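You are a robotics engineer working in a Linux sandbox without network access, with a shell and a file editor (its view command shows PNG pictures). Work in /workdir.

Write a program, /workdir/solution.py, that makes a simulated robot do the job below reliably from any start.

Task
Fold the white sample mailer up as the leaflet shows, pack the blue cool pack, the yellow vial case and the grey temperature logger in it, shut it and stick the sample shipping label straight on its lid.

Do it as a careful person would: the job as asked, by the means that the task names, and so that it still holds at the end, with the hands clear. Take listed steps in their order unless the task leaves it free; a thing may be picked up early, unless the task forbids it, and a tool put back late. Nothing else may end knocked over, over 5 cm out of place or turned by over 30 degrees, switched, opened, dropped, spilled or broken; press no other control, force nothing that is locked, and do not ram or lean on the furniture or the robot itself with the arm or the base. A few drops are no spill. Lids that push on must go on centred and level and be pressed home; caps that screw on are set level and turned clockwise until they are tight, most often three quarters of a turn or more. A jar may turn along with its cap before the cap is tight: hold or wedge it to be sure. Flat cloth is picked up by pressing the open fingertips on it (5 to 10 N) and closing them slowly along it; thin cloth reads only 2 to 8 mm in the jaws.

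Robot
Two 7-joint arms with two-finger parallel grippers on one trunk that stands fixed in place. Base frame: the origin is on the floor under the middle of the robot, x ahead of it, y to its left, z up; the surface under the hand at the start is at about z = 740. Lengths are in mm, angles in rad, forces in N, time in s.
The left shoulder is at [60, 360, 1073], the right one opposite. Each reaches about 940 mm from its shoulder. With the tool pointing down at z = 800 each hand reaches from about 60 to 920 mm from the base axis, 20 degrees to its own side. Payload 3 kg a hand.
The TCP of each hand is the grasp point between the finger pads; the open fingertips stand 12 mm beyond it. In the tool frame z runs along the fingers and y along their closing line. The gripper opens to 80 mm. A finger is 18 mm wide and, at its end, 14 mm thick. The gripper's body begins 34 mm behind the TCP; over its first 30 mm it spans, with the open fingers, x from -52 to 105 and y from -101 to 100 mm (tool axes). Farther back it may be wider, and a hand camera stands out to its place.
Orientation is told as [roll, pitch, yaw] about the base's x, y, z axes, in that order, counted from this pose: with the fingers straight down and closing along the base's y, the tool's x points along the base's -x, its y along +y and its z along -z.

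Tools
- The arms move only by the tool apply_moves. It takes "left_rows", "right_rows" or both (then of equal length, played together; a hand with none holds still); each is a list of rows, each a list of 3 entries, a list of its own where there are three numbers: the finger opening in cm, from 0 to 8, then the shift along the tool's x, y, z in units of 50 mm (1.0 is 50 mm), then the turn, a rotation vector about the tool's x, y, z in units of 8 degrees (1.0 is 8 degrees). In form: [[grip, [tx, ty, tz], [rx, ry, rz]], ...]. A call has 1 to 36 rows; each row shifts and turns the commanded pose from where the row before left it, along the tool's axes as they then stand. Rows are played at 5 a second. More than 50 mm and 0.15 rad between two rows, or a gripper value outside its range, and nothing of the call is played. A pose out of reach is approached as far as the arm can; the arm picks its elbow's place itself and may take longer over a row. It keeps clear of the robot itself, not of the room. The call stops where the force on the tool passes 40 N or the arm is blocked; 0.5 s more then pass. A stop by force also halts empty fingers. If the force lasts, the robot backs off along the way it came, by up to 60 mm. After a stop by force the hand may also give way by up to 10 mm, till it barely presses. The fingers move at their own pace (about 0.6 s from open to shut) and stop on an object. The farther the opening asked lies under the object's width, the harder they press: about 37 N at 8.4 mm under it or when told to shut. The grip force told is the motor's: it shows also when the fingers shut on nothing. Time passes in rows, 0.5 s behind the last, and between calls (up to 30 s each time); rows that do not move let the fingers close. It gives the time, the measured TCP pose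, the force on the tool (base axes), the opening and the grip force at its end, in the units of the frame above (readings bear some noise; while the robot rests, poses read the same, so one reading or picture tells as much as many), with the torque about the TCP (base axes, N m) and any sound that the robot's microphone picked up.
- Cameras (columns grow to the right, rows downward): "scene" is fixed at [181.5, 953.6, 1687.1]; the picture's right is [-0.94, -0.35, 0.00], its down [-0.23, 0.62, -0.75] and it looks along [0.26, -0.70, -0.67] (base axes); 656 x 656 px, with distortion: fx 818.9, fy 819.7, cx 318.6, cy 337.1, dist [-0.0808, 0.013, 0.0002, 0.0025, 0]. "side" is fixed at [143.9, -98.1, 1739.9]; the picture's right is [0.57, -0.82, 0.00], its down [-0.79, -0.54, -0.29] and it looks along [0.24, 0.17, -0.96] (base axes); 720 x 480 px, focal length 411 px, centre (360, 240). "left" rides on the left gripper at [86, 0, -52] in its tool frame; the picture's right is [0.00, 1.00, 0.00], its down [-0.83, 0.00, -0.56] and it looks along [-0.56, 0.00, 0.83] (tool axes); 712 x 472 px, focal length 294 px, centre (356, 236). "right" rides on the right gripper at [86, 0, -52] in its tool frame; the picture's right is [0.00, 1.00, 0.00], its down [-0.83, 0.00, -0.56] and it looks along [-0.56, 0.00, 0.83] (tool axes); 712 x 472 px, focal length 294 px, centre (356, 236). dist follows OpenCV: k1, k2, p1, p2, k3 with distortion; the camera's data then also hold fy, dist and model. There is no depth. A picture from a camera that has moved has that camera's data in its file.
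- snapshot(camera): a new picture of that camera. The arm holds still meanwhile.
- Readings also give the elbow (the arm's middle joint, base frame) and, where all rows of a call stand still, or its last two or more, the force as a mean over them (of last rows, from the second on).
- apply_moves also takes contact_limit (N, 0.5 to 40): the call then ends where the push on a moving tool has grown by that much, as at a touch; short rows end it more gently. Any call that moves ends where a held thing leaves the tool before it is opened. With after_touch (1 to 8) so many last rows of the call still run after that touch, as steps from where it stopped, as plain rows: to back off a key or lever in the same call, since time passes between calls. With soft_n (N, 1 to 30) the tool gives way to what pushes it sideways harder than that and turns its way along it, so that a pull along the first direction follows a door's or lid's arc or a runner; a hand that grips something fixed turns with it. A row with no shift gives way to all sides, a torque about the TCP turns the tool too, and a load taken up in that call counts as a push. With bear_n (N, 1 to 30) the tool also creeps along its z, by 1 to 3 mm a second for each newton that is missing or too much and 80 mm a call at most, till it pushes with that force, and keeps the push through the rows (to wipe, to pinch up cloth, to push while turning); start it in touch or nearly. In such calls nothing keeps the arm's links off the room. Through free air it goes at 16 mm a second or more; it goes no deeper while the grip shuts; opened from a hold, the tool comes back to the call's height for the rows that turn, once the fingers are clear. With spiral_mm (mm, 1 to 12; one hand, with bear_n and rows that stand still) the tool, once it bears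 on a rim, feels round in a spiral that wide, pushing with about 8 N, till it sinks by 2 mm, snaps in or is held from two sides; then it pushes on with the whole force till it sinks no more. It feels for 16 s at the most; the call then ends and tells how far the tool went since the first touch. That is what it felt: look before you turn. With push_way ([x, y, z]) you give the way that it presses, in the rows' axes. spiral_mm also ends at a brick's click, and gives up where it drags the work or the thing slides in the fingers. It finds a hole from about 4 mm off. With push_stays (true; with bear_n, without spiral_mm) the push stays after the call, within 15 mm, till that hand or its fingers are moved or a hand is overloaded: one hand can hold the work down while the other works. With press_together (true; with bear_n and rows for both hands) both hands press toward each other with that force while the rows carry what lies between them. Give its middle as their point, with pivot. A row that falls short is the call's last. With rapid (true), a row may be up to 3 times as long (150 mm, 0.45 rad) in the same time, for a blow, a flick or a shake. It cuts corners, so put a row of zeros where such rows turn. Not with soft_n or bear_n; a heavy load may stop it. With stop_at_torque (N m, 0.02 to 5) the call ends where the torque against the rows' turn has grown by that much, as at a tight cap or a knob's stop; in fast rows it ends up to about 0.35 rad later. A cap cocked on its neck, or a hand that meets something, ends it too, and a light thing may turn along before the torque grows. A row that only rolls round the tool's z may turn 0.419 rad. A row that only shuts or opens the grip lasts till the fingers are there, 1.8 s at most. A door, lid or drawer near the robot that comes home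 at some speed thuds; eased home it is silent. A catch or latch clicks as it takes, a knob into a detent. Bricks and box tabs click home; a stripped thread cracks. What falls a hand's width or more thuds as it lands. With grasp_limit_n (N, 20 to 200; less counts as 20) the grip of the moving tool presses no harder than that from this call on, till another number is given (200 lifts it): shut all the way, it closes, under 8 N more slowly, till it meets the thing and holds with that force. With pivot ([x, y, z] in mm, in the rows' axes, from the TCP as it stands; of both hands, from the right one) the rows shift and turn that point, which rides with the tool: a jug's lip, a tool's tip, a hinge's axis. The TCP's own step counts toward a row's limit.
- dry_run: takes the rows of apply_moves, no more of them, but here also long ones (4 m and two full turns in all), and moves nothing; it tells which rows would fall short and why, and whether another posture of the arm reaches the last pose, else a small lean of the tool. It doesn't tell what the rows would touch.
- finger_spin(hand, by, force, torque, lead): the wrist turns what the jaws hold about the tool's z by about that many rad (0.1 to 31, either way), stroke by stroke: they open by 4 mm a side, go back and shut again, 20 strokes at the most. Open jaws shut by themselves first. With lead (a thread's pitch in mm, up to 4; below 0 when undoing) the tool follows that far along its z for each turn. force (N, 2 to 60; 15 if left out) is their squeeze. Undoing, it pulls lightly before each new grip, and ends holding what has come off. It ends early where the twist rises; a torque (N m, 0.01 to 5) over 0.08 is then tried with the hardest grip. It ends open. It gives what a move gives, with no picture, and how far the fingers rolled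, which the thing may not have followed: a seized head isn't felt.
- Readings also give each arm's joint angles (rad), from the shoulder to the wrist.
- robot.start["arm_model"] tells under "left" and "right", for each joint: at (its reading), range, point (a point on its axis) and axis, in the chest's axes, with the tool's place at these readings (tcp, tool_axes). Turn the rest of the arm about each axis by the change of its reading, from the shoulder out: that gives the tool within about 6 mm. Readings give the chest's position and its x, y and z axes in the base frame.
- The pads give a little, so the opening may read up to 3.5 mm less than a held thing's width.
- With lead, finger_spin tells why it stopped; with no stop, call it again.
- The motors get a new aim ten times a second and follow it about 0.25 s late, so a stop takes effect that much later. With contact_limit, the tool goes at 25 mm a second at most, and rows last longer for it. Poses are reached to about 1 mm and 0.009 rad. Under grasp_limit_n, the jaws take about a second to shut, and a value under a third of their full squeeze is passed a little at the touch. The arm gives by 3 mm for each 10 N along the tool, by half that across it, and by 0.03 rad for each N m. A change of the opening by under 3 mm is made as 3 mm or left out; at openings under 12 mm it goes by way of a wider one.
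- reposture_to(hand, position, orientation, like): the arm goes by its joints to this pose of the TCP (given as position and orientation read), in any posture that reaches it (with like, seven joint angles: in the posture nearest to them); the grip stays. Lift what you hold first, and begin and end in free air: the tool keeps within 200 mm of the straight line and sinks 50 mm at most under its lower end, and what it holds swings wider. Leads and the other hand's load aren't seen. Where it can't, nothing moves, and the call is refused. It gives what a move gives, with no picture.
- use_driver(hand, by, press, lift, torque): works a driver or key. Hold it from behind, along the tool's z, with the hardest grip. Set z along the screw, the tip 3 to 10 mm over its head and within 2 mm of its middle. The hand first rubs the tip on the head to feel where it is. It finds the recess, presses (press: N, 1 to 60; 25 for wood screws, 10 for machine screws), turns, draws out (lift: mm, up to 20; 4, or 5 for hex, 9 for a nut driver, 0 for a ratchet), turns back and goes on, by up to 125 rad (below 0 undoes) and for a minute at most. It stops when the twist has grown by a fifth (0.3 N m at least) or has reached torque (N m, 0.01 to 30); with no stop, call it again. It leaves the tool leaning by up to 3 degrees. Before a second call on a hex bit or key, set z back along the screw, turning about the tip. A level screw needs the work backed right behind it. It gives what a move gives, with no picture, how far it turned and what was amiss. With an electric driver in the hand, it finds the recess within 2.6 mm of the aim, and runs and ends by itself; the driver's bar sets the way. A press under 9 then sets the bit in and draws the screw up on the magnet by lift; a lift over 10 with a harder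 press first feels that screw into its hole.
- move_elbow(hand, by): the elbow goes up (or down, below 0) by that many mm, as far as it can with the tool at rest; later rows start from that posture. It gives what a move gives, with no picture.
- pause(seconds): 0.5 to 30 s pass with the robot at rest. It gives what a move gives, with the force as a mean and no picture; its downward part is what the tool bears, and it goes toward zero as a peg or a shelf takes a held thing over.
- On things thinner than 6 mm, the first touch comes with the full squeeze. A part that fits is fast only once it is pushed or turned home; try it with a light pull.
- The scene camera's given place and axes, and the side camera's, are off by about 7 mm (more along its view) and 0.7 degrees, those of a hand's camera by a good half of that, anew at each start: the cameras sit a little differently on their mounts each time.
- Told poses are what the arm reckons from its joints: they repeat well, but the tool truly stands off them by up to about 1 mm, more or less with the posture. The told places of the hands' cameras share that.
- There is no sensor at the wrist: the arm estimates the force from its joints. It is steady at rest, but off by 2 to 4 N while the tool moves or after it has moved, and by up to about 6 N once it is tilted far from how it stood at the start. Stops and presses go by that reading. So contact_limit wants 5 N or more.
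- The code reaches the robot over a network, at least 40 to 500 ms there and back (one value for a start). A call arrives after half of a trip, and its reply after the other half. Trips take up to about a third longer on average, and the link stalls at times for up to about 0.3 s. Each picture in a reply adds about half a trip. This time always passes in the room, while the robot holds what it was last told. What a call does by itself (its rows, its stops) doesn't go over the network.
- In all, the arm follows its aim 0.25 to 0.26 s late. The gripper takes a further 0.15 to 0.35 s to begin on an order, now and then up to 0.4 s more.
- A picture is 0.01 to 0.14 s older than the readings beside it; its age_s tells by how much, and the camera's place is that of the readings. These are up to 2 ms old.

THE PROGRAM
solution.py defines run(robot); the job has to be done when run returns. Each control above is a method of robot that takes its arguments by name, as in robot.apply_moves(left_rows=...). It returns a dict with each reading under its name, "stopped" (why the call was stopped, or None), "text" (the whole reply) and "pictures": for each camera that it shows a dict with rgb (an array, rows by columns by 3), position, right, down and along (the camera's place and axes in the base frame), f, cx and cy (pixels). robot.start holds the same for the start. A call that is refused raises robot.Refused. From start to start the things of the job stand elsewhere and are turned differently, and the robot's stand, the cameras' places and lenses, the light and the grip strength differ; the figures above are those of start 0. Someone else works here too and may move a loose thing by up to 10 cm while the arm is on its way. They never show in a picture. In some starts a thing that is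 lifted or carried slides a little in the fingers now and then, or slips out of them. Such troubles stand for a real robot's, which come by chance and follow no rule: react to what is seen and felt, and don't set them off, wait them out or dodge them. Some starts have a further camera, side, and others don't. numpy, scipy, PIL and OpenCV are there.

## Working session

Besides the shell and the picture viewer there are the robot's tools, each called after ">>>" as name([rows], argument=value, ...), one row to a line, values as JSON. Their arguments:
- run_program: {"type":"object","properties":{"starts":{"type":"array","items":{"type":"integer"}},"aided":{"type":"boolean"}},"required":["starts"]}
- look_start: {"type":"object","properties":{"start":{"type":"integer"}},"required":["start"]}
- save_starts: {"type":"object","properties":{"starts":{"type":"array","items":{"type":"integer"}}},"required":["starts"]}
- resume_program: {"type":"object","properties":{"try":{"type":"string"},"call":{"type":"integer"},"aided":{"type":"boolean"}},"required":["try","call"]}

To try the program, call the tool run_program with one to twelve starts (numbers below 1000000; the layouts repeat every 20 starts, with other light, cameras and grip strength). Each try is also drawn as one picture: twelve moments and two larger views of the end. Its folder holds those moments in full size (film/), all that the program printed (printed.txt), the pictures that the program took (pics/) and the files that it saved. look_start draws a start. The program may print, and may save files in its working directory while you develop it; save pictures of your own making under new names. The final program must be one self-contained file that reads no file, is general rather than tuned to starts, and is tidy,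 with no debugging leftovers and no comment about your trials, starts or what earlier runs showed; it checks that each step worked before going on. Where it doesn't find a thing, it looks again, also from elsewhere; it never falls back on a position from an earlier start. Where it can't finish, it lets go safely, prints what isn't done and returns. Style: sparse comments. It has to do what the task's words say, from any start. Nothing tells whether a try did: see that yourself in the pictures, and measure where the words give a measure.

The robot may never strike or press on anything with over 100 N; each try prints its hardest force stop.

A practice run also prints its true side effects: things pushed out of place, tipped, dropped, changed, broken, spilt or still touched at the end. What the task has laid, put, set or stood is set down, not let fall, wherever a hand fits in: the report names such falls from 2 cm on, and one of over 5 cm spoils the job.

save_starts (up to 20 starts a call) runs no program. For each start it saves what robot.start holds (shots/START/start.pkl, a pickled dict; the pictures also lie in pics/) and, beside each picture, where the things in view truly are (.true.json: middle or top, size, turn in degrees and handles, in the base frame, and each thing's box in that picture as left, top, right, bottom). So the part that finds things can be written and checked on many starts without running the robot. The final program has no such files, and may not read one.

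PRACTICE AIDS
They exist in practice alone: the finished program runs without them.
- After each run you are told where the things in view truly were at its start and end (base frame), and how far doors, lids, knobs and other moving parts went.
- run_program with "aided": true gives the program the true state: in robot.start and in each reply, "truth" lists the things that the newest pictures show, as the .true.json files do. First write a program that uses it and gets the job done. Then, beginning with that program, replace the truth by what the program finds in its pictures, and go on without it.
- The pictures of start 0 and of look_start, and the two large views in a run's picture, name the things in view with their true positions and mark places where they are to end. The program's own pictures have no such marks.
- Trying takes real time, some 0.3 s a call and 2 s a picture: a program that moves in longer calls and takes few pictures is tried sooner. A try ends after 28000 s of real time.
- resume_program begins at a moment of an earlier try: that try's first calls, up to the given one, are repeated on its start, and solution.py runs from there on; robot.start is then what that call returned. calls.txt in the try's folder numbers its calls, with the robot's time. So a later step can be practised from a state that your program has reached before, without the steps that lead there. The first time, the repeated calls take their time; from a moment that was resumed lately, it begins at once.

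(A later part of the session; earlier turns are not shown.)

```bash
cd /workdir; cat src/fold.py src/job.py src/dev.py
```

```text
FRONT_RAISED, EAR_REST = 35, 68


def hold_down(cell, hand, place, R, grip, newtons):
    cell.go({hand: foot((*place, 70), R, grip)})
    cell.glance(hand)
    cell.go({hand: foot((*place, 9), R, grip)}, 100)
    cell.go({hand: foot((*place, 2), R, grip)}, 10)
    cell.bear(hand, newtons)


def wall_top(hand, out, z, grip):
    """Fingers lying from the side over the top of that side's wall or ears."""
    return at((SIDE[hand] * (EAR_U + out), 0, z), sided(hand, 180, 80, 0), grip, x=-9)


class Pinch:
    """One hand's hold on the front wall."""

    def __init__(self, cell, hand, u=58, lean=27):
        self.cell, self.hand, self.rest = cell, hand, cell.box['front']
        cell.holder = hand
        self.grasp = vec(SIDE[hand] * u, -HINGE_V, 48), sided(hand, 0, lean, 0), 0
        around = self.pose(self.rest, 40)
        cell.go({hand: moved(around, 0, -10, 90)})
        cell.glance(hand)
        cell.go({hand: [raised(around, 35), around]}, 100)
        cell.go({hand: self.pose(self.rest)}, wait=3, grasp_limit_n=25)
        if cell.opening(hand) < 1.2:
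            raise Trouble('the fingers missed the front wall')

    def pose(self, wall, grip=0):
        return gripping(turned(self.grasp, vec(0, -HINGE_V, CARD), X, 90 - wall), grip)

    def steady(self):
        self.cell.go({self.hand: [self.grasp, raised(self.grasp, -4)]}, 10, 15)

    def release(self):
        around = self.pose(self.rest, 30)
        self.cell.go({self.hand: self.pose(self.rest)}, 20, 15)
        self.cell.go({self.hand: around}, wait=3)
        self.cell.go({self.hand: [raised(around, 32), moved(around, 0, -10, 100)]})
        self.cell.holder = None


def aside(hand, heading=0):
    return at((SIDE[hand] * 280, -20, 210), sided(hand, heading), 80)


def fold_front(cell):
    """Scoops up the front wall, which hangs over the bench's edge, with the fingers as flat as the trunk allows."""
    ramp, first = np.interp(cell.edge, (250, 300), (29, 42)), 27 * (cell.box['front'] > FRONT_RAISED)

    def under(v, z):
        return at((44, v, z), tool(90, 15, -90), 0, x=9)

    def pushing(a):
        lean = np.interp(a, (20, 75, 139), (ramp, 42, 55))
        slope, depth = max(a, 90 - lean), np.interp(a, (90, 139), (22, 14))
        rim = vec(44, -HINGE_V - 57 * cos(a) - CARD * sin(a), CARD + 57 * sin(a) - CARD * cos(a))
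        return at(rim + depth * vec(0, cos(slope), -sin(slope)), tool(90, lean, -90), 0, x=9)

    cell.go({'right': at((200, -20, 170), tool(90), 0), 'left': at((-170, 30, 170), tool(90), 80)})
    if first:
        cell.go({'right': [under(-121, 90), moved(pushing(first), 0, -20, 0)]}, 100)
    else:
        cell.go({'right': [under(-100, 90), under(-121, 50), under(-121, 10), under(-116, -14), under(-112, -27), raised(pushing(0), -8)]}, 100)
    hold_down(cell, 'left', (-25, 5), tool(90, 22, 90), 80, 22)
    cell.go({'right': [pushing(a) for a in span(first, 139, 12)]}, 25)
    cell.robot.pause(seconds=9)
    cell.go({'right': [pushing(a) for a in (115, 95, 70)] + [at((130, -90, 110), tool(90, 15, -90), 0)]}, 60)
    cell.ease('left')


def lift_back(cell):
    """Breaks the back crease by lifting the base while the back wall is held flat."""
    R = tool(90, 22, 90)
    cell.go({'left': [at((-170, 60, 170), tool(90), 0), foot((-80, 98, 70), R, 0)], 'right': at((190, -40, 170), tool(0), 40)})
    pinch = Pinch(cell, 'right')
    cell.go({'left': foot((-80, 98, 9), R, 0)}, 100)
    cell.go({'left': foot((-80, 98, 2), R, 0)}, 10)
    cell.bear('left', 16)

    def lifted(*angles):
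        return [moved(pinch.pose(pinch.rest + 0.7 * a), 0, 113 * (1 - cos(a)), 113 * sin(a)) for a in angles]

    cell.go({'right': lifted(10, 20, 30, 40, 50, 60, 70, 78, 86)}, 50)
    cell.robot.pause(seconds=9)
    cell.go({'right': lifted(72, 60, 46)}, 50)
    held = cell.pose('left')
    cell.go({'left': [raised(held, 27), moved(held, -60, 10, 87), moved(held, -190, -20, 157)]}, 100)
    cell.sync('left')
    cell.go({'right': lifted(34, 22, 10, 0)}, 50)
    pinch.release()


def fold_back(cell):
    lean, u, start = 72, 101, cell.box['back'] - 5

    def pushing(a, out=0):
        r = np.interp(a, (35, 90), (132, 118))
        point = vec(-u - out, HINGE_V + r * cos(a), CARD + r * sin(a))
        return against(point, vec(0, sin(a), -cos(a)), tool(0, lean, 180), overlap=(131 - u) / sin(lean))

    cell.go({'left': at((-260, 60, 220), tool(-90), 0)})
    hold_down(cell, 'right', (168, 0), tool(0, 24, 0), 76, 17)
    cell.go({'left': [raised(pushing(start, 50), 110), pushing(start, 35), pushing(start)]}, 150)
    cell.go({'left': [pushing(a) for a in span(start, 142, 14)[1:]]}, 50)
    cell.robot.pause(seconds=9)
    cell.go({'left': [pushing(a) for a in (120, 100, 80)] + [pushing(80, 50)]}, 80)
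    cell.go({'left': at((-250, 20, 200), tool(-90), 40)})
    cell.ease('right')


def carry(cell, goal):
    """Draws the mailer over the bench by its front wall."""
    cell.go({'left': aside('left')})
    pinch = Pinch(cell, 'right')
    cell.go({'right': raised(pinch.pose(pinch.rest), 2)}, 10)
    cell.frame(*goal)
    cell.go({'right': raised(pinch.pose(pinch.rest), 2)}, 60, 15)
    pinch.release()


def fold_ears(cell, hand):
    s = SIDE[hand]

    def back(a, out=0):
        turn = np.clip(a, 0, 90)
        R = sided(hand, -turn, np.interp(a, (35, 90), (25, 10)), -turn)
        point = vec(s * EAR_U, HINGE_V + 4, np.interp(a, (40, 90), (16, 28))) + (np.interp(a, (40, 90), (44, 38)) + out) * vec(s * cos(a), -sin(a), 0)
        return against(point, vec(s * sin(a), cos(a), 0), R, 80, finger=-vec(s * sin(turn), cos(turn), 0))

    def front(a):
        point = vec(s * (EAR_U + 37 * cos(a)), 37 * sin(a) - HINGE_V, 28)
        return against(point, vec(s * sin(a), -cos(a), 0), sided(hand, 0, 15, 0), 80, finger=Y)

    cell.go({hand: aside(hand)})
    pinch = Pinch(cell, OTHER[hand])
    pinch.steady()
    if cell.box[hand + ' back ear'] < EAR_REST:
        cell.go({hand: [raised(back(-15, 40), 110), back(-15, 35), back(-15)]}, 120)
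        cell.go({hand: [back(a) for a in range(0, 151, 15)]}, 40)
        cell.robot.pause(seconds=9)
        cell.go({hand: [back(a) for a in (130, 110, 90)] + [raised(back(80), 10), raised(back(80, 30), 60)]}, 60)
    if cell.box[hand + ' front ear'] < EAR_REST:
        cell.go({hand: [raised(front(-15), 70), front(-15)]}, 120)
        cell.go({hand: [front(a) for a in (*range(0, 136, 15), 145)]}, 40)
        cell.robot.pause(seconds=9)
        cell.go({hand: [front(a) for a in (125, 105, 85, 65)] + [raised(front(65), 110)]}, 80)
    cell.go({hand: aside(hand)})
    pinch.release()


def crease_side(cell, hand):
    """Breaks a side's crease by tipping the mailer over it, so that a finger gets under that wall."""
    s, holder = SIDE[hand], OTHER[hand]
    cell.go({hand: at((s * 380, -20, 260), tool(-90), 80)})
    pinch = Pinch(cell, holder)

    def tipped(*angles):
        return [turned(pinch.grasp, vec(s * HINGE_U, 0, CARD), s * Y, a, (-s * 0.8 * a, 0, min(a, 2))) for a in angles]

    cell.go({holder: tipped(0, 10, 20, 30, 40, 50, 60)}, 60, 25)
    cell.robot.pause(seconds=4)
    cell.go({holder: tipped(45, 30, 15, 0)}, 60, 25)
    pinch.release()


def hold_ears(cell, hand):
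    """Presses one side's ears level, which stands the front and back walls upright."""
    cell.go({hand: [wall_top(hand, 90, 150, 80), wall_top(hand, -6, 80, 80)]})
    cell.sync(hand)
    cell.go({hand: wall_top(hand, -6, 56, 80)}, 20)
    cell.go({hand: [wall_top(hand, -6, z, gap) for z, gap in zip(span(55, 50, 0.6), span(76, 44, 3.6))]}, 6)
    cell.bear(hand, 14)


def roll_side(cell, hand):
    """Raises a side wall, rolls it over the ears and squeezes it till its tabs click into the base."""
    s, holder, R = SIDE[hand], OTHER[hand], tool(-90)

    def raising(a, out=0):
        return at((s * (HINGE_U + 121 * cos(a) + 8.5 + out), -8, 121 * sin(a) - 12), R, 80, y=-47 * np.sign(R[0, 1]) * s)

    def rolling(a):
        root = vec(s * (HINGE_U - 6.9 * sin(a / 2)), -8, 59.5 + 6.9 * cos(a / 2))
        return against(root + 40 * vec(-s * sin(a), 0, cos(a)), vec(s * cos(a), 0, sin(a)), R, 80, finger=-s * X)

    def astride(gap, z, grip=None):
        return vec(s * (96.5 - gap / 2), -8, z), R, gap if grip is None else grip

    cell.go({hand: aside(hand, -90)})
    pinch = Pinch(cell, holder) if holder in cell.locked else None
    pinch.steady() if pinch else hold_ears(cell, holder)
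    cell.go({hand: raised(raising(21, 8), 90)})
    cell.sync(hand)
    cell.go({hand: raising(21, 8)})
    cell.go({hand: [raising(a) for a in (21, 45, 60, 75, 90)]}, 50)
    cell.go({hand: [rolling(a) for a in (*range(0, 136, 15), 145)]}, 40)
    (u, _, z), before = cell.pose(hand)[0], cell.clicks
    cell.go({hand: [(vec(u + s * (gap / 2 - 40), -8, z), R, gap) for gap in span(80, 136.5 - s * u, 5)]}, 12)
    for k in range(3):
        for squeeze in ((36, 30), (24, 32), (10, 34, 0), (10, 27, 0), (10, 21, 0), (10, 21, 18), (10, 16, 18))[2 * (k > 0):]:
            cell.attempt({hand: astride(*squeeze)}, 8, wait=4, grasp_limit_n=200)
        if cell.clicks > before:
            cell.locked.add(hand)
            break
    cell.go({hand: astride(10, 34, 30)}, 15, wait=3)
    cell.go({hand: [astride(10, 99, 30), aside(hand, -90)]})
    if pinch:
        pinch.release()
    else:
        cell.ease(holder)
        cell.go({holder: wall_top(holder, 90, 150, 44)})


class Step(NamedTuple):
    name: str
    act: Callable
    done: Callable
    needs: tuple = ()
    creases: tuple = None
    tries: int = 4


def near(cell, place, mm, degrees):
    x, y, yaw = spot(cell.box)
    return np.hypot(x - place[0], y - place[1]) < mm and abs(wrap(yaw - place[2])) < degrees


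def past(**angles):
    return lambda cell: all(cell.box[name.replace('_', ' ')] > angle for name, angle in angles.items())


def job():
    """The steps in the leaflet's order; what a step needs is made sure of before each try of it."""
    def at_place(which):
        return Step('moving the mailer', lambda cell: carry(cell, getattr(cell, which)), lambda cell: near(cell, getattr(cell, which), 15, 6), (), ('front',))

    found = Step('finding the items', Cell.find_items, lambda cell: len(cell.places) + len(cell.packed) == len(ITEMS))
    cleared = Step('clearing the bench', clear_bench, lambda cell: len(cell.places) == len(ITEMS) and not in_the_way(cell), (found,), None, 9)
    seen = Step('looking at the blank', Cell.look, lambda cell: cell.looking)
    laid = Step('placing the blank', slide_blank, lambda cell: cell.box['front'] > FRONT_RAISED or near(cell, cell.start, 4, 2), (cleared, seen), (), 6)
    at_start, at_home = at_place('start'), at_place('home')
    yield cleared
    yield Step('folding the front wall', fold_front, past(front=65), (seen, laid), ('front',))
    yield Step('creasing the back wall', lift_back, past(back=22), (at_start,), ('front', 'back'))
    yield Step('folding the back wall', fold_back, past(back=58), (at_start,), ('back', 'lid', 'tuck'))
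    for hand in HANDS:
        ears = f'{hand} back ear', f'{hand} front ear'
        yield Step(f'folding the {hand} ears', partial(fold_ears, hand=hand), past(**dict.fromkeys(ears, EAR_REST)), (at_home,), ('front', 'back', *ears))
    for hand in HANDS[::-1]:
        side = f'{hand} wall', f'{hand} top', f'{hand} inner'
        yield Step(f'creasing the {hand} wall', partial(crease_side, hand=hand), past(**{side[0]: 15}), (at_home,), ('front', 'back', side[0]))
        yield Step(f'locking the {hand} wall', partial(roll_side, hand=hand), lambda cell, hand=hand: hand in cell.locked, (at_home,), ('front', 'back', *side))
    for name in ITEMS:
        yield Step(f'packing the {name}', partial(pack, name=name), lambda cell, name=name: name in cell.packed, (at_home, found), ())
    yield Step('folding the right wing', fold_right_wing, past(right_wing=85), (at_home,), ('lid', 'right wing'))
    yield Step('folding the left wing and the tuck flap', fold_left_wing_and_tuck, past(left_wing=85, tuck=40), (at_home,), ('lid', 'left wing', 'tuck'))
    yield Step('shutting the lid', shut_lid, past(lid=86), (at_home,), ('lid',))
    yield Step('sticking the label on', stick_label, lambda cell: cell.labelled, (), ('lid',))


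def achieve(cell, step):
    for _ in range(step.tries):
        if step.done(cell):
            return
        for need in step.needs:
            achieve(cell, need)
        try:
            if not step.done(cell):
                step.act(cell)
        except Trouble as why:
            print(f'{step.name}: {why}')
            cell.retreat()
        if step.creases is not None:
            cell.look(*step.creases)
    if not step.done(cell):
        raise GiveUp(f'{step.name} failed {step.tries} times')


# ---- development only ----
import sys as _sys, time as _time, pickle as _pickle, traceback as _tb
np.set_printoptions(precision=1, suppress=True, linewidth=200)
_log = open('log.txt', 'w'); _sf = open('states.pkl', 'wb'); RESUME = None; STOP = None; STUB = True; _print = print
def print(*a):
    _log.write(' '.join(str(x) for x in a) + '\n'); _log.flush()
TN = {'front': 'front wall', 'back': 'back wall', 'lid': 'lid', 'tuck': 'tuck flap'}
for _h in HANDS:
    TN.update({f'{_h} {a}': f'{_h} {b}' for a, b in (('front ear', 'front ear'), ('back ear', 'back ear'), ('wall', 'outer wall'), ('top', 'wall top'), ('inner', 'inner wall'), ('wing', 'lid wing'))})
IN = {'cool pack': 'blue cool pack', 'vial case': 'yellow vial case', 'logger': 'grey temperature logger', 'label': 'sample shipping label'}
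KEEP = 'aim grip pushes origin axes yaw mount box places locked packed edge leaflet feeder start home labelled clicks trails holder'.split()
def _stack():
    f = _sys._getframe(); o = []
    while f: o.append((f.f_code.co_name, f.f_lineno)); f = f.f_back
    return [x for x in o if x[0] not in ('_stack', '_fine', '_look', 'call', 'go', 'attempt', 'show', 'snap', '<listcomp>', 'travel', 'bring', '<dictcomp>', '<genexpr>')]
class Spy:
    def __init__(s, robot):
        s.r = robot; s.start = robot.start; s.Refused = robot.Refused; s.T = {}; s.n = 0; s.upd(s.start); s.last = s.start; s.step = 'survey'
    def upd(s, st):
        s.fresh = set()
        for t in st.get('truth', []):
            n = t['name'].replace('white sample mailer ', ''); s.T[n] = t; s.fresh.add(n)
    def __getattr__(s, name):
        def call(**kw):
            c = s.cell; st = getattr(s.r, name)(**kw); s.n += 1
            if name == 'dry_run':
                if 'short by' in st['text']: print('  dry', s.n, ' '.join(st['text'].split())[:150])
                return st
            s.upd(st)
            if 'clock' in st: s.last = st
            if name == 'snapshot':
                _pickle.dump(dict(pic={k: {**v, 'rgb': cv2.imencode('.png', v['rgb'])[1]} for k, v in st['pictures'].items()}, truth=s.T, fresh=s.fresh, stack=[x[0] for x in _stack()], step=s.step, mount=c.mount, box=c.box, locked=c.locked, frame=(*c.origin[:2], c.yaw), read={k: v for k, v in s.last.items() if k.startswith(HANDS)}), open(f'shot{s.n:04d}.pkl', 'wb'))
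                return st
            txt = [l for l in st['text'].split('\n') if l and not l.startswith(('clock', 'left_', 'right_', 'chest', 'left joints allow', 'right joints allow', 'stops so far'))]
            if txt: print('  !', s.n, ' / '.join(t.replace('(the readings are from after the stop); the commanded pose is now the measured one', '').replace('out of reach, approached as far as the arm can', 'OOR')[:200] for t in txt))
            show(c, [h for h in HANDS if h + '_rows' in kw])
            return st
        return call
def show(c, hands):
    s = c.robot; o = f"[{s.n} t={s.last['clock']:.0f} %s:%d]" % _stack()[0]
    for h in HANDS:
        p, F = c.local(s.last[h + '_position']), c.axes.T @ s.last[h + '_force']
        if h in hands or np.linalg.norm(F) > 6:
            q = vec(*s.last[h + '_joint angles']); mg = np.minimum(q - (-2.86, -1.73, -2.86, .1, -2.86, -.58, -3.65), (2.86, 1.73, 2.86, 3.04, 2.86, 3.12, 2.08) - q)
            if mg.min() < 0.12: o += f" J{h[0]}{mg.argmin() + 1}:{mg.min():.2f}"
            o += f" {h[0]}{p} e{p - c.pose(h)[0]} F{F.round().astype(int)} g{s.last[h + '_opening']:.0f}"
    m = s.T.get('white sample mailer')
    if m: o += f" | box {c.local(m['centre'])} y{wrap(m['yaw'] - c.yaw):.1f} t{m['tilt']} "
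    ab = lambda n: ''.join(w[0] for w in n.split())
    print(o + ' '.join(f"{ab(n)}={t['now']:.0f}" for n, t in sorted(s.T.items()) if 'now' in t and n in s.fresh and abs(t['now']) > 0.9))
def true_box(c):
    T = c.robot.T; m = T['white sample mailer']
    return dict(x=m['centre'][0], y=m['centre'][1], yaw=m['yaw'], **{n: T[t]['now'] if t in T else 0 for n, t in TN.items()})
def stub(c, views, creases):
    box = true_box(c); print('  = box', vec(*spot(box)), ' '.join(f'{n}={box[n]:.0f}' for n in creases)); return box
def things(c, tag):
    T = c.robot.T
    if T: print('  #', tag, *[f"{n}: {c.local(T[t]['centre'])} y{wrap(T[t]['yaw'] - c.yaw):.0f} t{T[t]['tilt']}" for n, t in IN.items() if t in T])
FINE = ()
def _fine(c, paths, *a, **k):
    if _stack()[0][0] in FINE and len(paths) == 1 and isinstance(next(iter(paths.values())), list):
        (h, ps), = paths.items()
        for p in ps:
            why = Arms.attempt(c, {h: p}, *a, **k)
            if why: return why
    else: return Arms.attempt(c, paths, *a, **k)
def keep(cell):
    spy = cell.robot; _pickle.dump(dict(k=spy.k, n=spy.n, T=spy.T, cell={a: getattr(cell, a) for a in KEEP}), _sf); _sf.flush()
def _look(c, *creases, look=Cell.look): look(c, *creases); keep(c)
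Cell.look = _look
def run(robot):
    if FINE: Cell.attempt = _fine
    if STUB: Cell.measure = stub
    spy = Spy(robot); cell = spy.cell = Cell(spy); steps = list(job())
    try:
        if RESUME:
            state = _pickle.loads(RESUME); cell.__dict__.update(state['cell']); spy.n = state['n']; spy.T = {**state['T'], **spy.T}; steps = steps[state['k']:]; cell.seen = cell.read
            if 'reframe' in state: cell.frame(*spot(cell.box))
        else:
            cell.survey(); choose_places(cell)
            print('SURVEY', cell.edge, vec(*spot(cell.box)), 'start', vec(*cell.start), 'home', vec(*cell.home), 'mount', *cell.mount.values())
        for step in steps:
            k = [s.name for s in job()].index(step.name); spy.step = step.name
            if k == STOP: break
            spy.k = k; keep(cell)
            print(f'STEP {k} {step.name} call {spy.n}'); achieve(cell, step)
            if 'pack' in step.name or 'label' in step.name or k == 0: things(cell, 'after')
        print('DONE'); _print('DONE')
    except (Trouble, GiveUp) as e: print('GIVEUP', spy.step, e); _print('GIVEUP', spy.step, e)
    except Exception: print(_tb.format_exc()); _print(_tb.format_exc()[-600:])
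```

```bash
cd /workdir; cat src/pack.py src/lid.py src/label.py; cat sum.sh lg.sh last.sh res.py
```

```text
AHEAD = 14
SLOTS = {'cool pack': (-1, -16), 'vial case': (1, 24), 'logger': (0, 4)}


class Grasp(NamedTuple):
    cost: float
    gap: float
    hand: str
    pose: tuple
    width: float


def backed(pose, by):
    return pose[0] - by * pose[1][:, 2], pose[1], pose[2]


def strain(hand, pose, place):
    """How far an arm is from being at ease in a pose that is told in a thing's frame."""
    x, y, _ = placed(backed(pose, 210)[0], place)
    distance, heading = np.hypot(x - 60, y + 360 * SIDE[hand]), place[2] + split(pose[1], hand)[3]
    return (max(0, distance - 700) + 4 * max(0, distance - 775, 335 - distance)
            + max(0, abs(wrap(heading - 180 - 30 * SIDE[hand])) - 60) + 0.2 * max(0, SIDE[hand] * y))


def grasps(name, place, blocks, plain):
    """The ways to take an item that keep clear of the blocks, best first; the plain ones suit packing."""
    length, width, _ = np.ptp(ITEMS[name].ranges, axis=1)
    ways = [(heading, 0, AHEAD, width) for heading in (0, 180)]
    if not plain:
        for lean in (0, 14, 25, -15, -30, -42):
            ways += [(heading, lean, ahead, width) for heading in (0, 180) for ahead in (AHEAD, 0)]
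            ways += [(heading, lean, 0, length) for heading in (90, 270) if length < 73]
    found = []
    for heading, lean, ahead, across in ways:
        pose = foot((ahead * cos(heading), ahead * sin(heading), 7 - abs(lean) / 10), tool(heading, lean, heading), min(80, across + 24))
        gap = min(hand_room(backed(pose, by), place, blocks) for by in (0, 45))
        cost = 6 * max(0, 20 - gap) + abs(lean) + 40 * (across > width)
        found += [Grasp(cost + strain(hand, pose, place), gap, hand, pose, across) for hand in HANDS if gap > 4]
    return sorted(found, key=lambda grasp: grasp.cost)


def descent(pose):
    return [raised(backed(pose, 100), 120), backed(pose, 100), pose]


def take(cell, name, grasp):
    """Looks at an item from close by and grips it; the work frame is then the item's."""
    hand, pose, before = grasp.hand, grasp.pose, cell.places.pop(name)
    cell.frame(*spot(before))
    cell.travel({hand: descent(pose)[0]}, 240)
    cell.go({hand: gripping(descent(pose)[1], 80)})
    cell.sync(hand)
    worth, now = locate(ITEMS[name], before, [cell.snap(hand)], (15, 15), (-8, 0, 8), 5)
    if worth < 0.6 or np.hypot(now['x'] - before['x'], now['y'] - before['y']) > 12:
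        raise Trouble(f'the {name} is not where it was')
    cell.frame(*spot(now))
    cell.go({hand: backed(pose, 35)}, 120)
    cell.go({hand: pose}, 25, contact_limit=12)
    cell.go({hand: gripping(pose, 0)}, wait=4, grasp_limit_n=25)
    if abs(cell.opening(hand) + 1 - grasp.width) > 5:
        raise Trouble(f'the fingers missed the {name}')


def bring(cell, grasp, path, speed):
    why = cell.attempt({grasp.hand: [gripping(pose, 0) for pose in path]}, speed, loaded=True)
    if 'left the tool' in (why or '') or cell.opening(grasp.hand) < grasp.width - 8:
        cell.trails[grasp.hand].clear()
        why = 'the item slipped out of the fingers'
    if why:
        raise Trouble(why)


def clear_of_box(cell, grasp):
    other = OTHER[grasp.hand]
    cell.frame(*spot(cell.box)[:2], -90)
    cell.travel({other: at((SIDE[other] * 330, -40, 260), sided(other, -90), 80)}, 240)


def around(cell, name):
    """What a hand that goes for an item has to keep clear of."""
    return fixtures(cell) + loose(cell, name) + ([block(spot(cell.box), *STANDING)] if cell.locked else [])


def suits(cell, name, place, area, margin):
    """Whether an item at this place is out of the way, and can later be taken for packing."""
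    others = fixtures(cell) + loose(cell, name) + [block(cell.home, *STANDING)]
    return room(placed(cloud(ITEMS[name].ranges), place), area) > margin and any(
        grasp.gap > margin and grasp.cost < 150 for grasp in grasps(name, place, others, True))


def set_aside(cell, name, area):
    """Moves an item to the nearest spot that suits it."""
    x, y, yaw = spot(cell.places[name])
    blocks, shape = around(cell, name), cloud(ITEMS[name].ranges)
    spots = [(a, b, yaw) for a in np.arange(cell.edge + 65, cell.edge + 400, 20) for b in np.arange(-480, 521, 20)]
    spots.sort(key=lambda p: np.hypot(p[0] - x, p[1] - y) + 2 * max(0, abs(p[1]) - 420))
    good = (p for p in spots if room(placed(shape, p), blocks) > 24 and suits(cell, name, p, area, 20))
    for goal in islice(good, 12):
        for grasp in grasps(name, (x, y, yaw), blocks, False)[:8]:
            cell.frame(x, y, yaw)
            there = moved(grasp.pose, *cell.local((*goal[:2], TABLE)))
            if hand_room(grasp.pose, goal, blocks) < 10 or strain(grasp.hand, grasp.pose, goal) > 150:
                continue
            if not cell.reaches(grasp.hand, [*descent(grasp.pose), raised(there, 80), there]):
                continue
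            between = [(x + (goal[0] - x) * t, y + (goal[1] - y) * t, yaw) for t in span(0, 1, 0.1)]
            low = all(min(hand_room(raised(grasp.pose, 26), p, blocks), room(placed(shape + 26 * Z, p), blocks)) > 4 for p in between)
            clear_of_box(cell, grasp)
            take(cell, name, grasp)
            there, lift = moved(grasp.pose, *cell.local((*goal[:2], TABLE))), 28 if low else 85
            bring(cell, grasp, [raised(grasp.pose, lift), raised(there, lift), raised(there, 8)], 100)
            cell.places[name] = dict(x=goal[0], y=goal[1], yaw=cell.yaw)
            cell.attempt({grasp.hand: gripping(there, 0)}, 20, contact_limit=12)
            cell.go({grasp.hand: gripping(cell.pose(grasp.hand), grasp.pose[2])}, wait=3)
            cell.go({grasp.hand: [backed(there, 45), raised(backed(there, 45), 170)]})
            return
    raise GiveUp(f'there is no way to move the {name}')


def in_the_way(cell):
    area = work_area(cell)
    return [name for name, place in cell.places.items() if not suits(cell, name, spot(place), area, 7)]


def clear_bench(cell):
    def effort(name):
        return min((g.cost for g in grasps(name, spot(cell.places[name]), around(cell, name), False)), default=np.inf)

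    set_aside(cell, min(in_the_way(cell), key=effort), work_area(cell))


def pack(cell, name):
    """Lays an item across the floor; those at the sides go in tilted, so that the hand clears the walls."""
    side, u = SLOTS[name]
    cell.frame(*spot(cell.places[name]))
    usable = (g for g in grasps(name, spot(cell.places[name]), around(cell, name), True) if cell.reaches(g.hand, descent(g.pose)))
    grasp = next(usable, None)
    if grasp is None:
        set_aside(cell, name, [block(spot(cell.box), *STANDING)])
        return pack(cell, name)
    hand, width = grasp.hand, grasp.width + 1.5
    clear_of_box(cell, grasp)
    take(cell, name, grasp)
    bring(cell, grasp, [raised(grasp.pose, 86)], 80)
    cell.frame(*spot(cell.box))
    if side:
        edge = vec(u, 0, 4.5)
        down = turned(at(edge + (side * width / 2, -AHEAD, 7), tool(-90), 0), edge, -side * Y, 19)
    else:
        down = at((u, -AHEAD, 22.5), tool(-90), 0)
    over = moved(down, -side * 10, -10, 92 - down[0][2] + TIP)
    (across, v, z), R, _ = cell.pose(hand)
    wide = np.sign(across) * max(abs(across), 265) if v > -40 else across
    bring(cell, grasp, [(vec(wide, v, z), R, 0), (vec(wide, -35, z), tool(-90), 0), (over[0] - 10 * Y, tool(-90), 0), over], 120)
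    bring(cell, grasp, [moved(down, -side * 6, 0, 15)], 60)
    cell.attempt({hand: down}, 20, contact_limit=12)
    cell.go({hand: gripping(cell.pose(hand), width + 7)}, wait=3)
    cell.go({hand: gripping(over, width + 7)}, 60)
    cell.go({hand: at((0, -15, 125), tool(-90), 80)})
    cell.snap(hand)
    cell.packed.add(name)
    cell.go({hand: at((SIDE[hand] * 60, -70, 200), tool(-90), 80)})


LID_HINGE = vec(0, HINGE_V, 59.5)


def astride_lid(hand, gap, grip=None):
    """Fingers from the side, the rear one flat behind the upright lid."""
    return at((SIDE[hand] * 56, HINGE_V + 2.5 - gap / 2, 104), sided(hand, 180, 78, 0), gap if grip is None else grip)


def bend_wing(cell, hand):
    """Sweeps a wing in against the lid and leaves the fingers astride both. Returns the other hand's pinch."""
    s, R = SIDE[hand], astride_lid(hand, 80)[1]

    def pushing(a):
        point = vec(s * 82, HINGE_V, 104) + np.interp(a, (45, 110), (36, 32)) * vec(s * cos(a), -sin(a), 0)
        return against(point, vec(s * sin(a), cos(a), 0), R, 80, finger=-Y)

    cell.go({hand: aside(hand, -90), OTHER[hand]: at((-s * 200, -60, 200), sided(OTHER[hand], 0), 40)})
    pinch = Pinch(cell, OTHER[hand], 23, 5)
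    pinch.steady()
    cell.go({hand: moved(pushing(-25), s * 45, 0, 130)})
    cell.sync(hand)
    cell.go({hand: [moved(pushing(-25), s * 40, 0, 0), pushing(-25)]}, 150)
    cell.go({hand: [pushing(a) for a in (-10, *range(0, 136, 15), 145)]}, 40)
    gap = HINGE_V + 42.5 - cell.pose(hand)[0][1]
    cell.go({hand: [moved(astride_lid(hand, k), 0, k - gap, 0) for k in span(80, gap, 8)]}, 25)
    return pinch


def leave_wing(cell, hand):
    pose = moved(astride_lid(hand, 70), 0, 4, 0)
    cell.go({hand: pose}, 35)
    cell.go({hand: [moved(pose, SIDE[hand] * 50, 0, 0), moved(pose, SIDE[hand] * 120, 0, 30)]}, 60)


def fold_right_wing(cell):
    pinch = bend_wing(cell, 'right')
    cell.go({'right': astride_lid('right', 14)}, 10)
    cell.robot.pause(seconds=8)
    leave_wing(cell, 'right')
    pinch.release()


def fold_left_wing_and_tuck(cell):
    """The left hand folds its wing, and holds the lid by it while the right hand folds the tuck flap."""
    def pushing(a):
        return against(vec(30, HINGE_V - 35 * sin(a), 169.5 + 35 * cos(a)), vec(0, cos(a), sin(a)), tool(0), 80, finger=-Y)

    bend_wing(cell, 'left').release()
    cell.go({'right': [moved(pushing(-20), 60, -120, 60), raised(pushing(-20), 50), pushing(-20), pushing(-5)]})
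    cell.attempt({'left': astride_lid('left', 7, 0)}, 15, wait=1, grasp_limit_n=25)
    cell.go({'right': [pushing(a) for a in (15, 30, 45, 60, 75, 90, 105, 115)]}, 50)
    cell.go({'left': astride_lid('left', 20), 'right': [raised(pushing(115), 25), raised(pushing(115), 90)]}, 80)
    leave_wing(cell, 'left')
    cell.go({'right': at((150, -60, 260), tool(0), 80)})


def shut_lid(cell):
    """Tips the lid forward, squeezes its flap under it to pass behind the front wall, and presses it home."""
    def axes(a):
        return vec(0, -sin(a), cos(a)), vec(0, cos(a), sin(a))

    def pushing(a, gap, r, lean=0):
        (up, out), R = axes(a), tool(0, lean, -90)
        return at(LID_HINGE + r * up + CARD * out, R, gap, y=np.sign(R[1, 1]) * gap / 2)

    def tucking(a, tuck, reach, lean=25):
        (up, out), (down, ahead), R = axes(a), axes(a + tuck), tool(0, lean, -90)
        front = 110 * up + reach * down + CARD * ahead
        gap = (CARD - front @ out) / (axes(lean)[1] @ out)
        return at(LID_HINGE + front, R, gap, y=-np.sign(R[1, 1]) * gap / 2)

    start = cell.box['lid'] + cell.box['back'] - 90
    cell.go({'left': [wall_top('left', 90, 150, 60), wall_top('left', 0, 72, 60)], 'right': at((150, -60, 260), tool(0), 80)})
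    cell.go({'left': wall_top('left', 0, 60, 60)}, 12)
    cell.bear('left', 16)
    cell.go({'right': raised(pushing(start - 8, 80, 97), 80)})
    cell.sync('right')
    cell.go({'right': pushing(start - 8, 80, 97)}, 100)
    cell.go({'right': [pushing(a, 80, 97) for a in span(start, 56, 12)]}, 40)
    cell.go({'right': [pushing(56, gap, 97) for gap in (70, 60, 50, 44)]}, 25)
    for stage in ((56, 65, 34, 0), (56, 80, 34, 8), (56, 95, 34, 16), (57, 116, 34), (62, 117, 33), (67, 113, 31), (72, 105, 27)):
        cell.attempt({'right': tucking(*stage)}, 20)
    cell.attempt({'right': pushing(73, 70, 85, 25)}, 30)
    for stage in ((78, 70, 88, 16), (84, 70, 90, 10), (90, 70, 92, 10), (92, 70, 94, 10)):
        cell.attempt({'right': pushing(*stage)}, 15)
    cell.attempt({'right': raised(pushing(90, 70, 96, 10), -7)}, 10)
    cell.robot.pause(seconds=9)
    cell.ease('right', 30)
    cell.ease('left')
    cell.go({'left': wall_top('left', 90, 150, 60), 'right': raised(cell.pose('right'), 100)}, 100)


LABEL_U, LID_TOP = 20, 61
SLANT = tool(0, 58, -90)


def label_pose(u, v, z, grip=0):
    return at((u, v, z), SLANT, grip)


def peel_label(cell):
    """Pinches the label's free end and draws it off the feeder."""
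    cell.frame(*spot(cell.box))
    cell.travel({'left': aside('left', -90)}, 200)
    cell.frame(*spot(cell.feeder))
    cell.travel({'right': at((0, -20, 190), tool(-90), 80)}, 200)
    cell.sync('right')
    worth, cell.feeder = locate(FEEDER, cell.feeder, [cell.snap('right')], (105, 105), range(-30, 31, 6))
    if worth < 0.55:
        raise GiveUp('the label is no longer on its feeder')
    cell.frame(*spot(cell.feeder))
    cell.go({'right': [at((0, -70, 210), tool(0), 30), label_pose(0, -70, 130, 30), label_pose(0, -55, 95, 30)]})
    cell.sync('right')
    cell.go({'right': label_pose(0, -27, 79, 30)}, 40)
    cell.go({'right': label_pose(0, -27, 83)}, wait=4, grasp_limit_n=25)
    cell.go({'right': [label_pose(0, -40, 90), label_pose(0, -86, 125), label_pose(0, -95, 150)]}, 40, loaded=True)


def stick_label(cell):
    def laying(v, z, grip=0):
        return label_pose(LABEL_U, v, LID_TOP + z, grip)

    def pinning(u, z):
        return foot((u, 26, z), tool(-30, 55, 150), 0)

    peel_label(cell)
    cell.frame(*spot(cell.box))
    cell.go({'right': label_pose(160, -22, 135), 'left': at((60, 10, 235), tool(180), 80)}, 100, loaded=True)
    cell.snap('left')
    cell.go({'left': [at((-120, 10, 235), tool(180), 0), pinning(-150, 150)], 'right': [cell.pose('right'), laying(-22, 80)]}, 120, loaded=True)
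    cell.go({'right': [laying(*p) for p in ((-19, 45), (-20, 38), (-23, 28), (-25, 20), (-26, 15))]}, 30, loaded=True)
    cell.go({'left': [pinning(-30, 90), pinning(LABEL_U, 72)]}, 100)
    cell.go({'left': pinning(LABEL_U, LID_TOP + 1)}, 12)
    cell.bear('left', 9)
    cell.go({'right': laying(-26, 18, 12)}, wait=3)
    cell.attempt({'right': [laying(v, z, 12) for v, z in ((-32, 19), (-42, 19), (-60, 22))]}, 20)
    cell.go({'right': [laying(-80, 60, 12), at((200, -40, 200), tool(0), 0)]}, 100)
    cell.ease('left')
    cell.go({'left': [pinning(-100, 150), aside('left', -90)]})
    cell.labelled = True
    for v in (12, -8, -28, 30):
        for grip in (0, 36):
            cell.go({'right': at((LABEL_U, v, LID_TOP + 8), tool(-90), grip)}, 120, wait=2)
            cell.go({'right': at((LABEL_U, v, LID_TOP - 4), tool(-90), grip)}, 15, wait=2)
            cell.go({'right': at((LABEL_U, v, LID_TOP + 8), tool(-90), grip)}, 40)
# usage: sum.sh RUN : one short digest per start
cd /workdir; for d in runs/$1*; do echo "== $d"; python3 - $d/log.txt "$2" <<'PY'
import sys,re
out='';J={}
for l in open(sys.argv[1]):
    l=re.sub(r' +',' ',l.rstrip()).replace('[ ','[').replace(' ]',']')
    if l.startswith('['):
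        for m in re.finditer(r'J(\w\d):(-?[\d.]+)',l):
            if float(m[2])<0.04: J.setdefault(re.search(r' (\w+):\d+\]',l)[1][:8]+'.'+m[1],1)
        continue
    if l.startswith('STEP'): out+=f" |{l.split()[1]}:"
    elif l.startswith(' ='): out+=' '+','.join(re.findall(r'=(-?\d+)',l))
    elif l.startswith(' #'): out+='\n'+l[:170]+'\n' if sys.argv[2] else ''
    elif l.startswith('SURVEY'): out+=re.sub(r'(\.\d)\d+',r'\1',l[:l.index('mount')])
    else: out+='\n  '+l.replace(' (the readings are from after the stop); the commanded pose is now the measured one','').replace('the force on the tool passed its limit','force')[:130]+'\n'
print(re.sub(r'\n+','\n',out).rstrip(), *J)
PY
done
# usage: lg.sh run keep-regex [angles to keep]
f=$(ls -d /workdir/runs/$1*)/log.txt
python3 - "$f" "$2" "$3" <<'PY'
import sys,re
keep=sys.argv[3].split()
for l in open(sys.argv[1]):
    l=re.sub(r' +',' ',l.rstrip()).replace('[ ','[').replace(' ]',']')
    m=re.match(r' ?(?:\[|! )(\d+)',l); n=int(m[1]) if m else globals().get('n',0)
    sel=sys.argv[2]
    if re.fullmatch(r'\d+-\d+',sel):
        a,b=map(int,sel.split('-'))
        if not a<=n<=b: continue
    elif not re.search(sel,l): continue
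    if keep: l=re.sub(r' ([a-z]+)=-?\d+',lambda m:m[0] if m[1] in keep else '',l)
    if 'E' not in keep: l=re.sub(r' e\[[^\]]*\]','',l)
    l=re.sub(r'(\d)\.0?(?=[ \]])',r'\1',l)
    print(l[:200])
PY
cd /workdir; d=$(ls -d runs/* | tail -1); cat $d/log.txt | sed 's/  */ /g;s/\[ /[/g;s/ \]/]/g'; tail -5 $d/printed.txt
# res.py RUN sK : resume at step K ; res.py RUN N : resume at the last look that ends at or before call N
import sys,pickle,glob,numpy as np
from data import load
d=glob.glob(f'runs/{sys.argv[1]}*')[0]; f=open(d+'/states.pkl','rb'); S=[]
try:
    while True: S.append(pickle.load(f))
except EOFError: pass
a=sys.argv[2]
if a[0]=='s': s=next(s for s in S if s['k']==int(a[1:]))
else:
    s=[s for s in S if s['n']<=int(a)][-1]
    if len(sys.argv)>3:
        z=load(f'{d}/shot{int(a):04d}.pkl'); m=z['truth']['white sample mailer']; s['n']=int(a); s['cell']['box']={**z['box'],'x':m['centre'][0],'y':m['centre'][1],'yaw':m['yaw']}; s['T']=z['truth']
        for k in ('aim','grip'): s['cell'].pop(k)
        s['reframe']=1
open('solution.py','a').write(f'\nRESUME={pickle.dumps(s)!r}\n'); print('resume at call',s['n'])
```

```bash
cd /workdir; cat fitarm.py | head -60; echo ------; cat ik.py | head -50; echo -----; grep -n "meet" runs/05[58]*/log.txt | cut -c1-220
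```

```text
from ik import *
import json,pickle
from scipy.optimize import least_squares
def frames(h,p,R):
    q,_=reach(h,np.array(p),np.array(R));P,Q,J=fk(h,q)
    w=J[4][1]+C;a5,a6,a7=J[4][0],J[5][0],J[6][0]
    return [(P,Q),(w,np.array([np.cross(a6,a7),a6,a7]).T),(w,np.array([np.cross(a6,a5),a6,a5]).T)]
L=np.array([0,0,0,0,0,0,1,1,1,2,2,2])
x0=np.array([[0,0,-10,25],[0,70,-65,40],[0,-70,-65,40],[90,0,-60,30],[0,0,-130,55],[0,0,-70,40],[88,0,0,55],[88,0,-50,55],[0,0,0,65],[0,50,0,65],[0,-50,0,65],[0,0,-100,60]],float)
def pack(K):
    return [np.array([[k[s][l][i] for l in L] for k in K]) for s in (0,1) for i in (0,1)]
def gap(x,T):
    x=x.reshape(-1,4);A=T[0]+np.einsum('kjab,jb->kja',T[1],x[:,:3]);B=T[2]+np.einsum('kjab,jb->kja',T[3],x[:,:3])
    return (np.linalg.norm(A[:,:,None]-B[:,None],axis=-1)-x[:,3,None]-x[:,3]).min((1,2))
if __name__=='__main__':
    D=[d for d in json.load(open('dry.json')) if 'other' in d['why'] and d['short'] and float(d['short'])<24]
    T=pack([(frames('left',*d['left']),frames('right',np.array(d['right'][0])-vec(0,float(d['short']),0),d['right'][1])) for d in D])
    f=lambda x:np.r_[gap(x,T),0.06*(x-x0.ravel())]
    best=min((least_squares(f,x0.ravel()+np.random.default_rng(k).normal(0,12,x0.size),loss='soft_l1',f_scale=4,max_nfev=60) for k in range(16)),key=lambda s:s.cost)
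    print(best.x.reshape(-1,4).round().tolist(),np.percentile(gap(best.x,T),[2,10,50,90,98]));np.save('arm.npy',best.x)
------
import pickle,sys
exec(open('src/core.py').read())
np.set_printoptions(precision=2,suppress=True,linewidth=200)
S=pickle.load(open('shots/3/start.pkl','rb'));M=S['arm_model'];C=vec(0,0,1073)
def fk(h,q):
    m=M[h];R=np.eye(3);t=np.zeros(3);J=[]
    for i in range(7):
        a=R@m['axis'][i];p=R@m['point'][i]+t;J.append((a,p))
        Q=Rotation.from_rotvec(a*(q[i]-m['at'][i])).as_matrix();R=Q@R;t=Q@(t-p)+p
    return R@m['tcp']+t+C,R@np.array(m['tool_axes']).T,J
def ik(h,p,R,q):
    q=np.array(q,float);rg=np.array(M[h]['range'])
    for it in range(30):
        P,Q,J=fk(h,q);e=np.r_[(p-P)/300,Rotation.from_matrix(R@Q.T).as_rotvec()]
        Jm=np.array([np.r_[np.cross(a,P-C-o)/300,a] for a,o in J]).T
        q+=np.linalg.pinv(Jm,1e-3)@e
        if np.linalg.norm(e)<1e-5: break
    return q
def reach(h,p,R):
    q=M[h]['at'];p0,R0,_=fk(h,q);a,b=split(R0,h),split(R,h)
    for t in np.linspace(0,1,25): q=ik(h,p0+(p-p0)*t,join(a+(b-a)*t),q)
    rg=np.array(M[h]['range']);return q,np.minimum(q-rg[:,0],rg[:,1]-q)
if __name__=='__main__':
    print(M['right']['range'],M['right']['axis'][6],M['right']['at'])
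    F=rot(Z,-90)
    for x in (430,600):
      for hd,l,tw in ((0,45,180),(0,60,180),(180,25,180),(90,25,90),(-90,0,0),(-90,30,-90),(90,0,0),(90,50,-90),(-90,50,90),(-90,45,180),(90,45,180)):
        q,m=reach('left',vec(x,30,770),F@tool(hd,l,tw));print(x,(hd,l,tw),q,'margin',m.min().round(2),m.argmin()+1)
-----
runs/055_start3/log.txt:65:  ! 79 right hand OOR: row 20 (row 20: the arm would meet the other arm; short by 3.0 mm and 0.017 rad)
runs/058_start0/log.txt:127:  ! 150 left hand OOR: row 25 (row 25: the arm would meet the other arm; short by 5.0 mm and 0.0 rad)
runs/058_start12/log.txt:46:  ! 58 right hand OOR: row 20 (row 20: the arm would meet the robot's body; short by 4.0 mm and 0.122 rad)
runs/058_start12/log.txt:51:  ! 61 right hand OOR: row 1 (row 1: the arm would meet the robot's body; short by 5.0 mm and 0.14 rad)
runs/058_start12/log.txt:59:  ! 69 right hand OOR: row 20 (row 20: the arm would meet the robot's body; short by 4.0 mm and 0.122 rad)
runs/058_start12/log.txt:64:  ! 72 right hand OOR: row 1 (row 1: the arm would meet the robot's body; short by 4.0 mm and 0.14 rad)
runs/058_start12/log.txt:72:  ! 80 right hand OOR: row 20 (row 20: the arm would meet the robot's body; short by 4.0 mm and 0.122 rad)
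runs/058_start12/log.txt:77:  ! 83 right hand OOR: row 1 (row 1: the arm would meet the robot's body; short by 2.0 mm and 0.07 rad)
runs/058_start12/log.txt:85:  ! 91 right hand OOR: row 20 (row 20: the arm would meet the robot's body; short by 4.0 mm and 0.122 rad)
runs/058_start12/log.txt:90:  ! 94 right hand OOR: row 1 (row 1: the arm would meet the robot's body; short by 2.0 mm and 0.07 rad)
runs/058_start3/log.txt:69:  ! 80 right hand OOR: row 2 (row 2: the arm would meet the other arm; short by 7.0 mm and 0.0 rad)
runs/058_start3/log.txt:71:  ! 81 right hand OOR: row 1 (row 1: the arm would meet the other arm; short by 8.0 mm and 0.017 rad)
runs/058_start3/log.txt:74:  ! 83 right hand OOR: row 1 (row 1: the arm would meet the other arm; short by 8.0 mm and 0.0 rad)
runs/058_start3/log.txt:76:  ! 84 right hand OOR: row 1 (row 1: the arm would meet the other arm; short by 18.0 mm and 0.0 rad)
runs/058_start3/log.txt:123:  ! 130 right hand OOR: row 2 (row 2: the arm would meet the other arm; short by 5.0 mm and 0.0 rad)
runs/058_start3/log.txt:125:  ! 131 right hand OOR: row 1 (row 1: the arm would meet the other arm; short by 8.0 mm and 0.0 rad)
runs/058_start3/log.txt:128:  ! 133 right hand OOR: row 1 (row 1: the arm would meet the other arm; short by 8.0 mm and 0.0 rad)
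runs/058_start3/log.txt:130:  ! 134 right hand OOR: row 1 (row 1: the arm would meet the other arm; short by 18.0 mm and 0.0 rad)
runs/058_start4/log.txt:64:  ! 81 right hand OOR: row 12 (row 12: the arm would meet the other arm; short by 7.0 mm and 0.035 rad)
runs/058_start4/log.txt:67:  ! 82 right hand OOR: row 1 (row 1: the arm would meet the other arm; short by 10.0 mm and 0.035 rad)
runs/058_start4/log.txt:70:  ! 84 right hand OOR: row 1 (row 1: the arm would meet the other arm; short by 7.0 mm and 0.0 rad)
runs/058_start4/log.txt:72:  ! 85 right hand OOR: row 1 (row 1: the arm would meet the other arm; short by 17.0 mm and 0.0 rad)
runs/058_start4/log.txt:93:  ! 106 right hand OOR: row 17 (row 17: the arm would meet the other arm; short by 6.0 mm and 0.035 rad)
runs/058_start4/log.txt:146:  ! 159 right hand OOR: row 18 (row 18: the arm would meet the other arm; short by 8.0 mm and 0.035 rad)
runs/058_start4/log.txt:199:  ! 212 right hand OOR: row 18 (row 18: the arm would meet the other arm; short by 8.0 mm and 0.035 rad)
runs/058_start4/log.txt:252:  ! 265 right hand OOR: row 18 (row 18: the arm would meet the other arm; short by 7.0 mm and 0.035 rad)
runs/058_start7/log.txt:85:  ! 103 right hand OOR: row 20 (row 20: the arm would meet the robot's body; short by 4.0 mm and 0.122 rad)
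runs/058_start7/log.txt:90:  ! 106 right hand OOR: row 1 (row 1: the arm would meet the robot's body; short by 3.0 mm and 0.122 rad)
runs/058_start7/log.txt:98:  ! 114 right hand OOR: row 20 (row 20: the arm would meet the robot's body; short by 4.0 mm and 0.122 rad)
runs/058_start7/log.txt:103:  ! 117 right hand OOR: row 1 (row 1: the arm would meet the robot's body; short by 2.0 mm and 0.07 rad)
runs/058_start7/log.txt:111:  ! 125 right hand OOR: row 20 (row 20: the arm would meet the robot's body; short by 4.0 mm and 0.122 rad)
runs/058_start7/log.txt:116:  ! 128 right hand OOR: row 1 (row 1: the arm would meet the robot's body; short by 2.0 mm and 0.07 rad)
runs/058_start7/log.txt:124:  ! 136 right hand OOR: row 20 (row 20: the arm would meet the robot's body; short by 4.0 mm and 0.122 rad)
runs/058_start7/log.txt:129:  ! 139 right hand OOR: row 1 (row 1: the arm would meet the robot's body; short by 4.0 mm and 0.14 rad)
```

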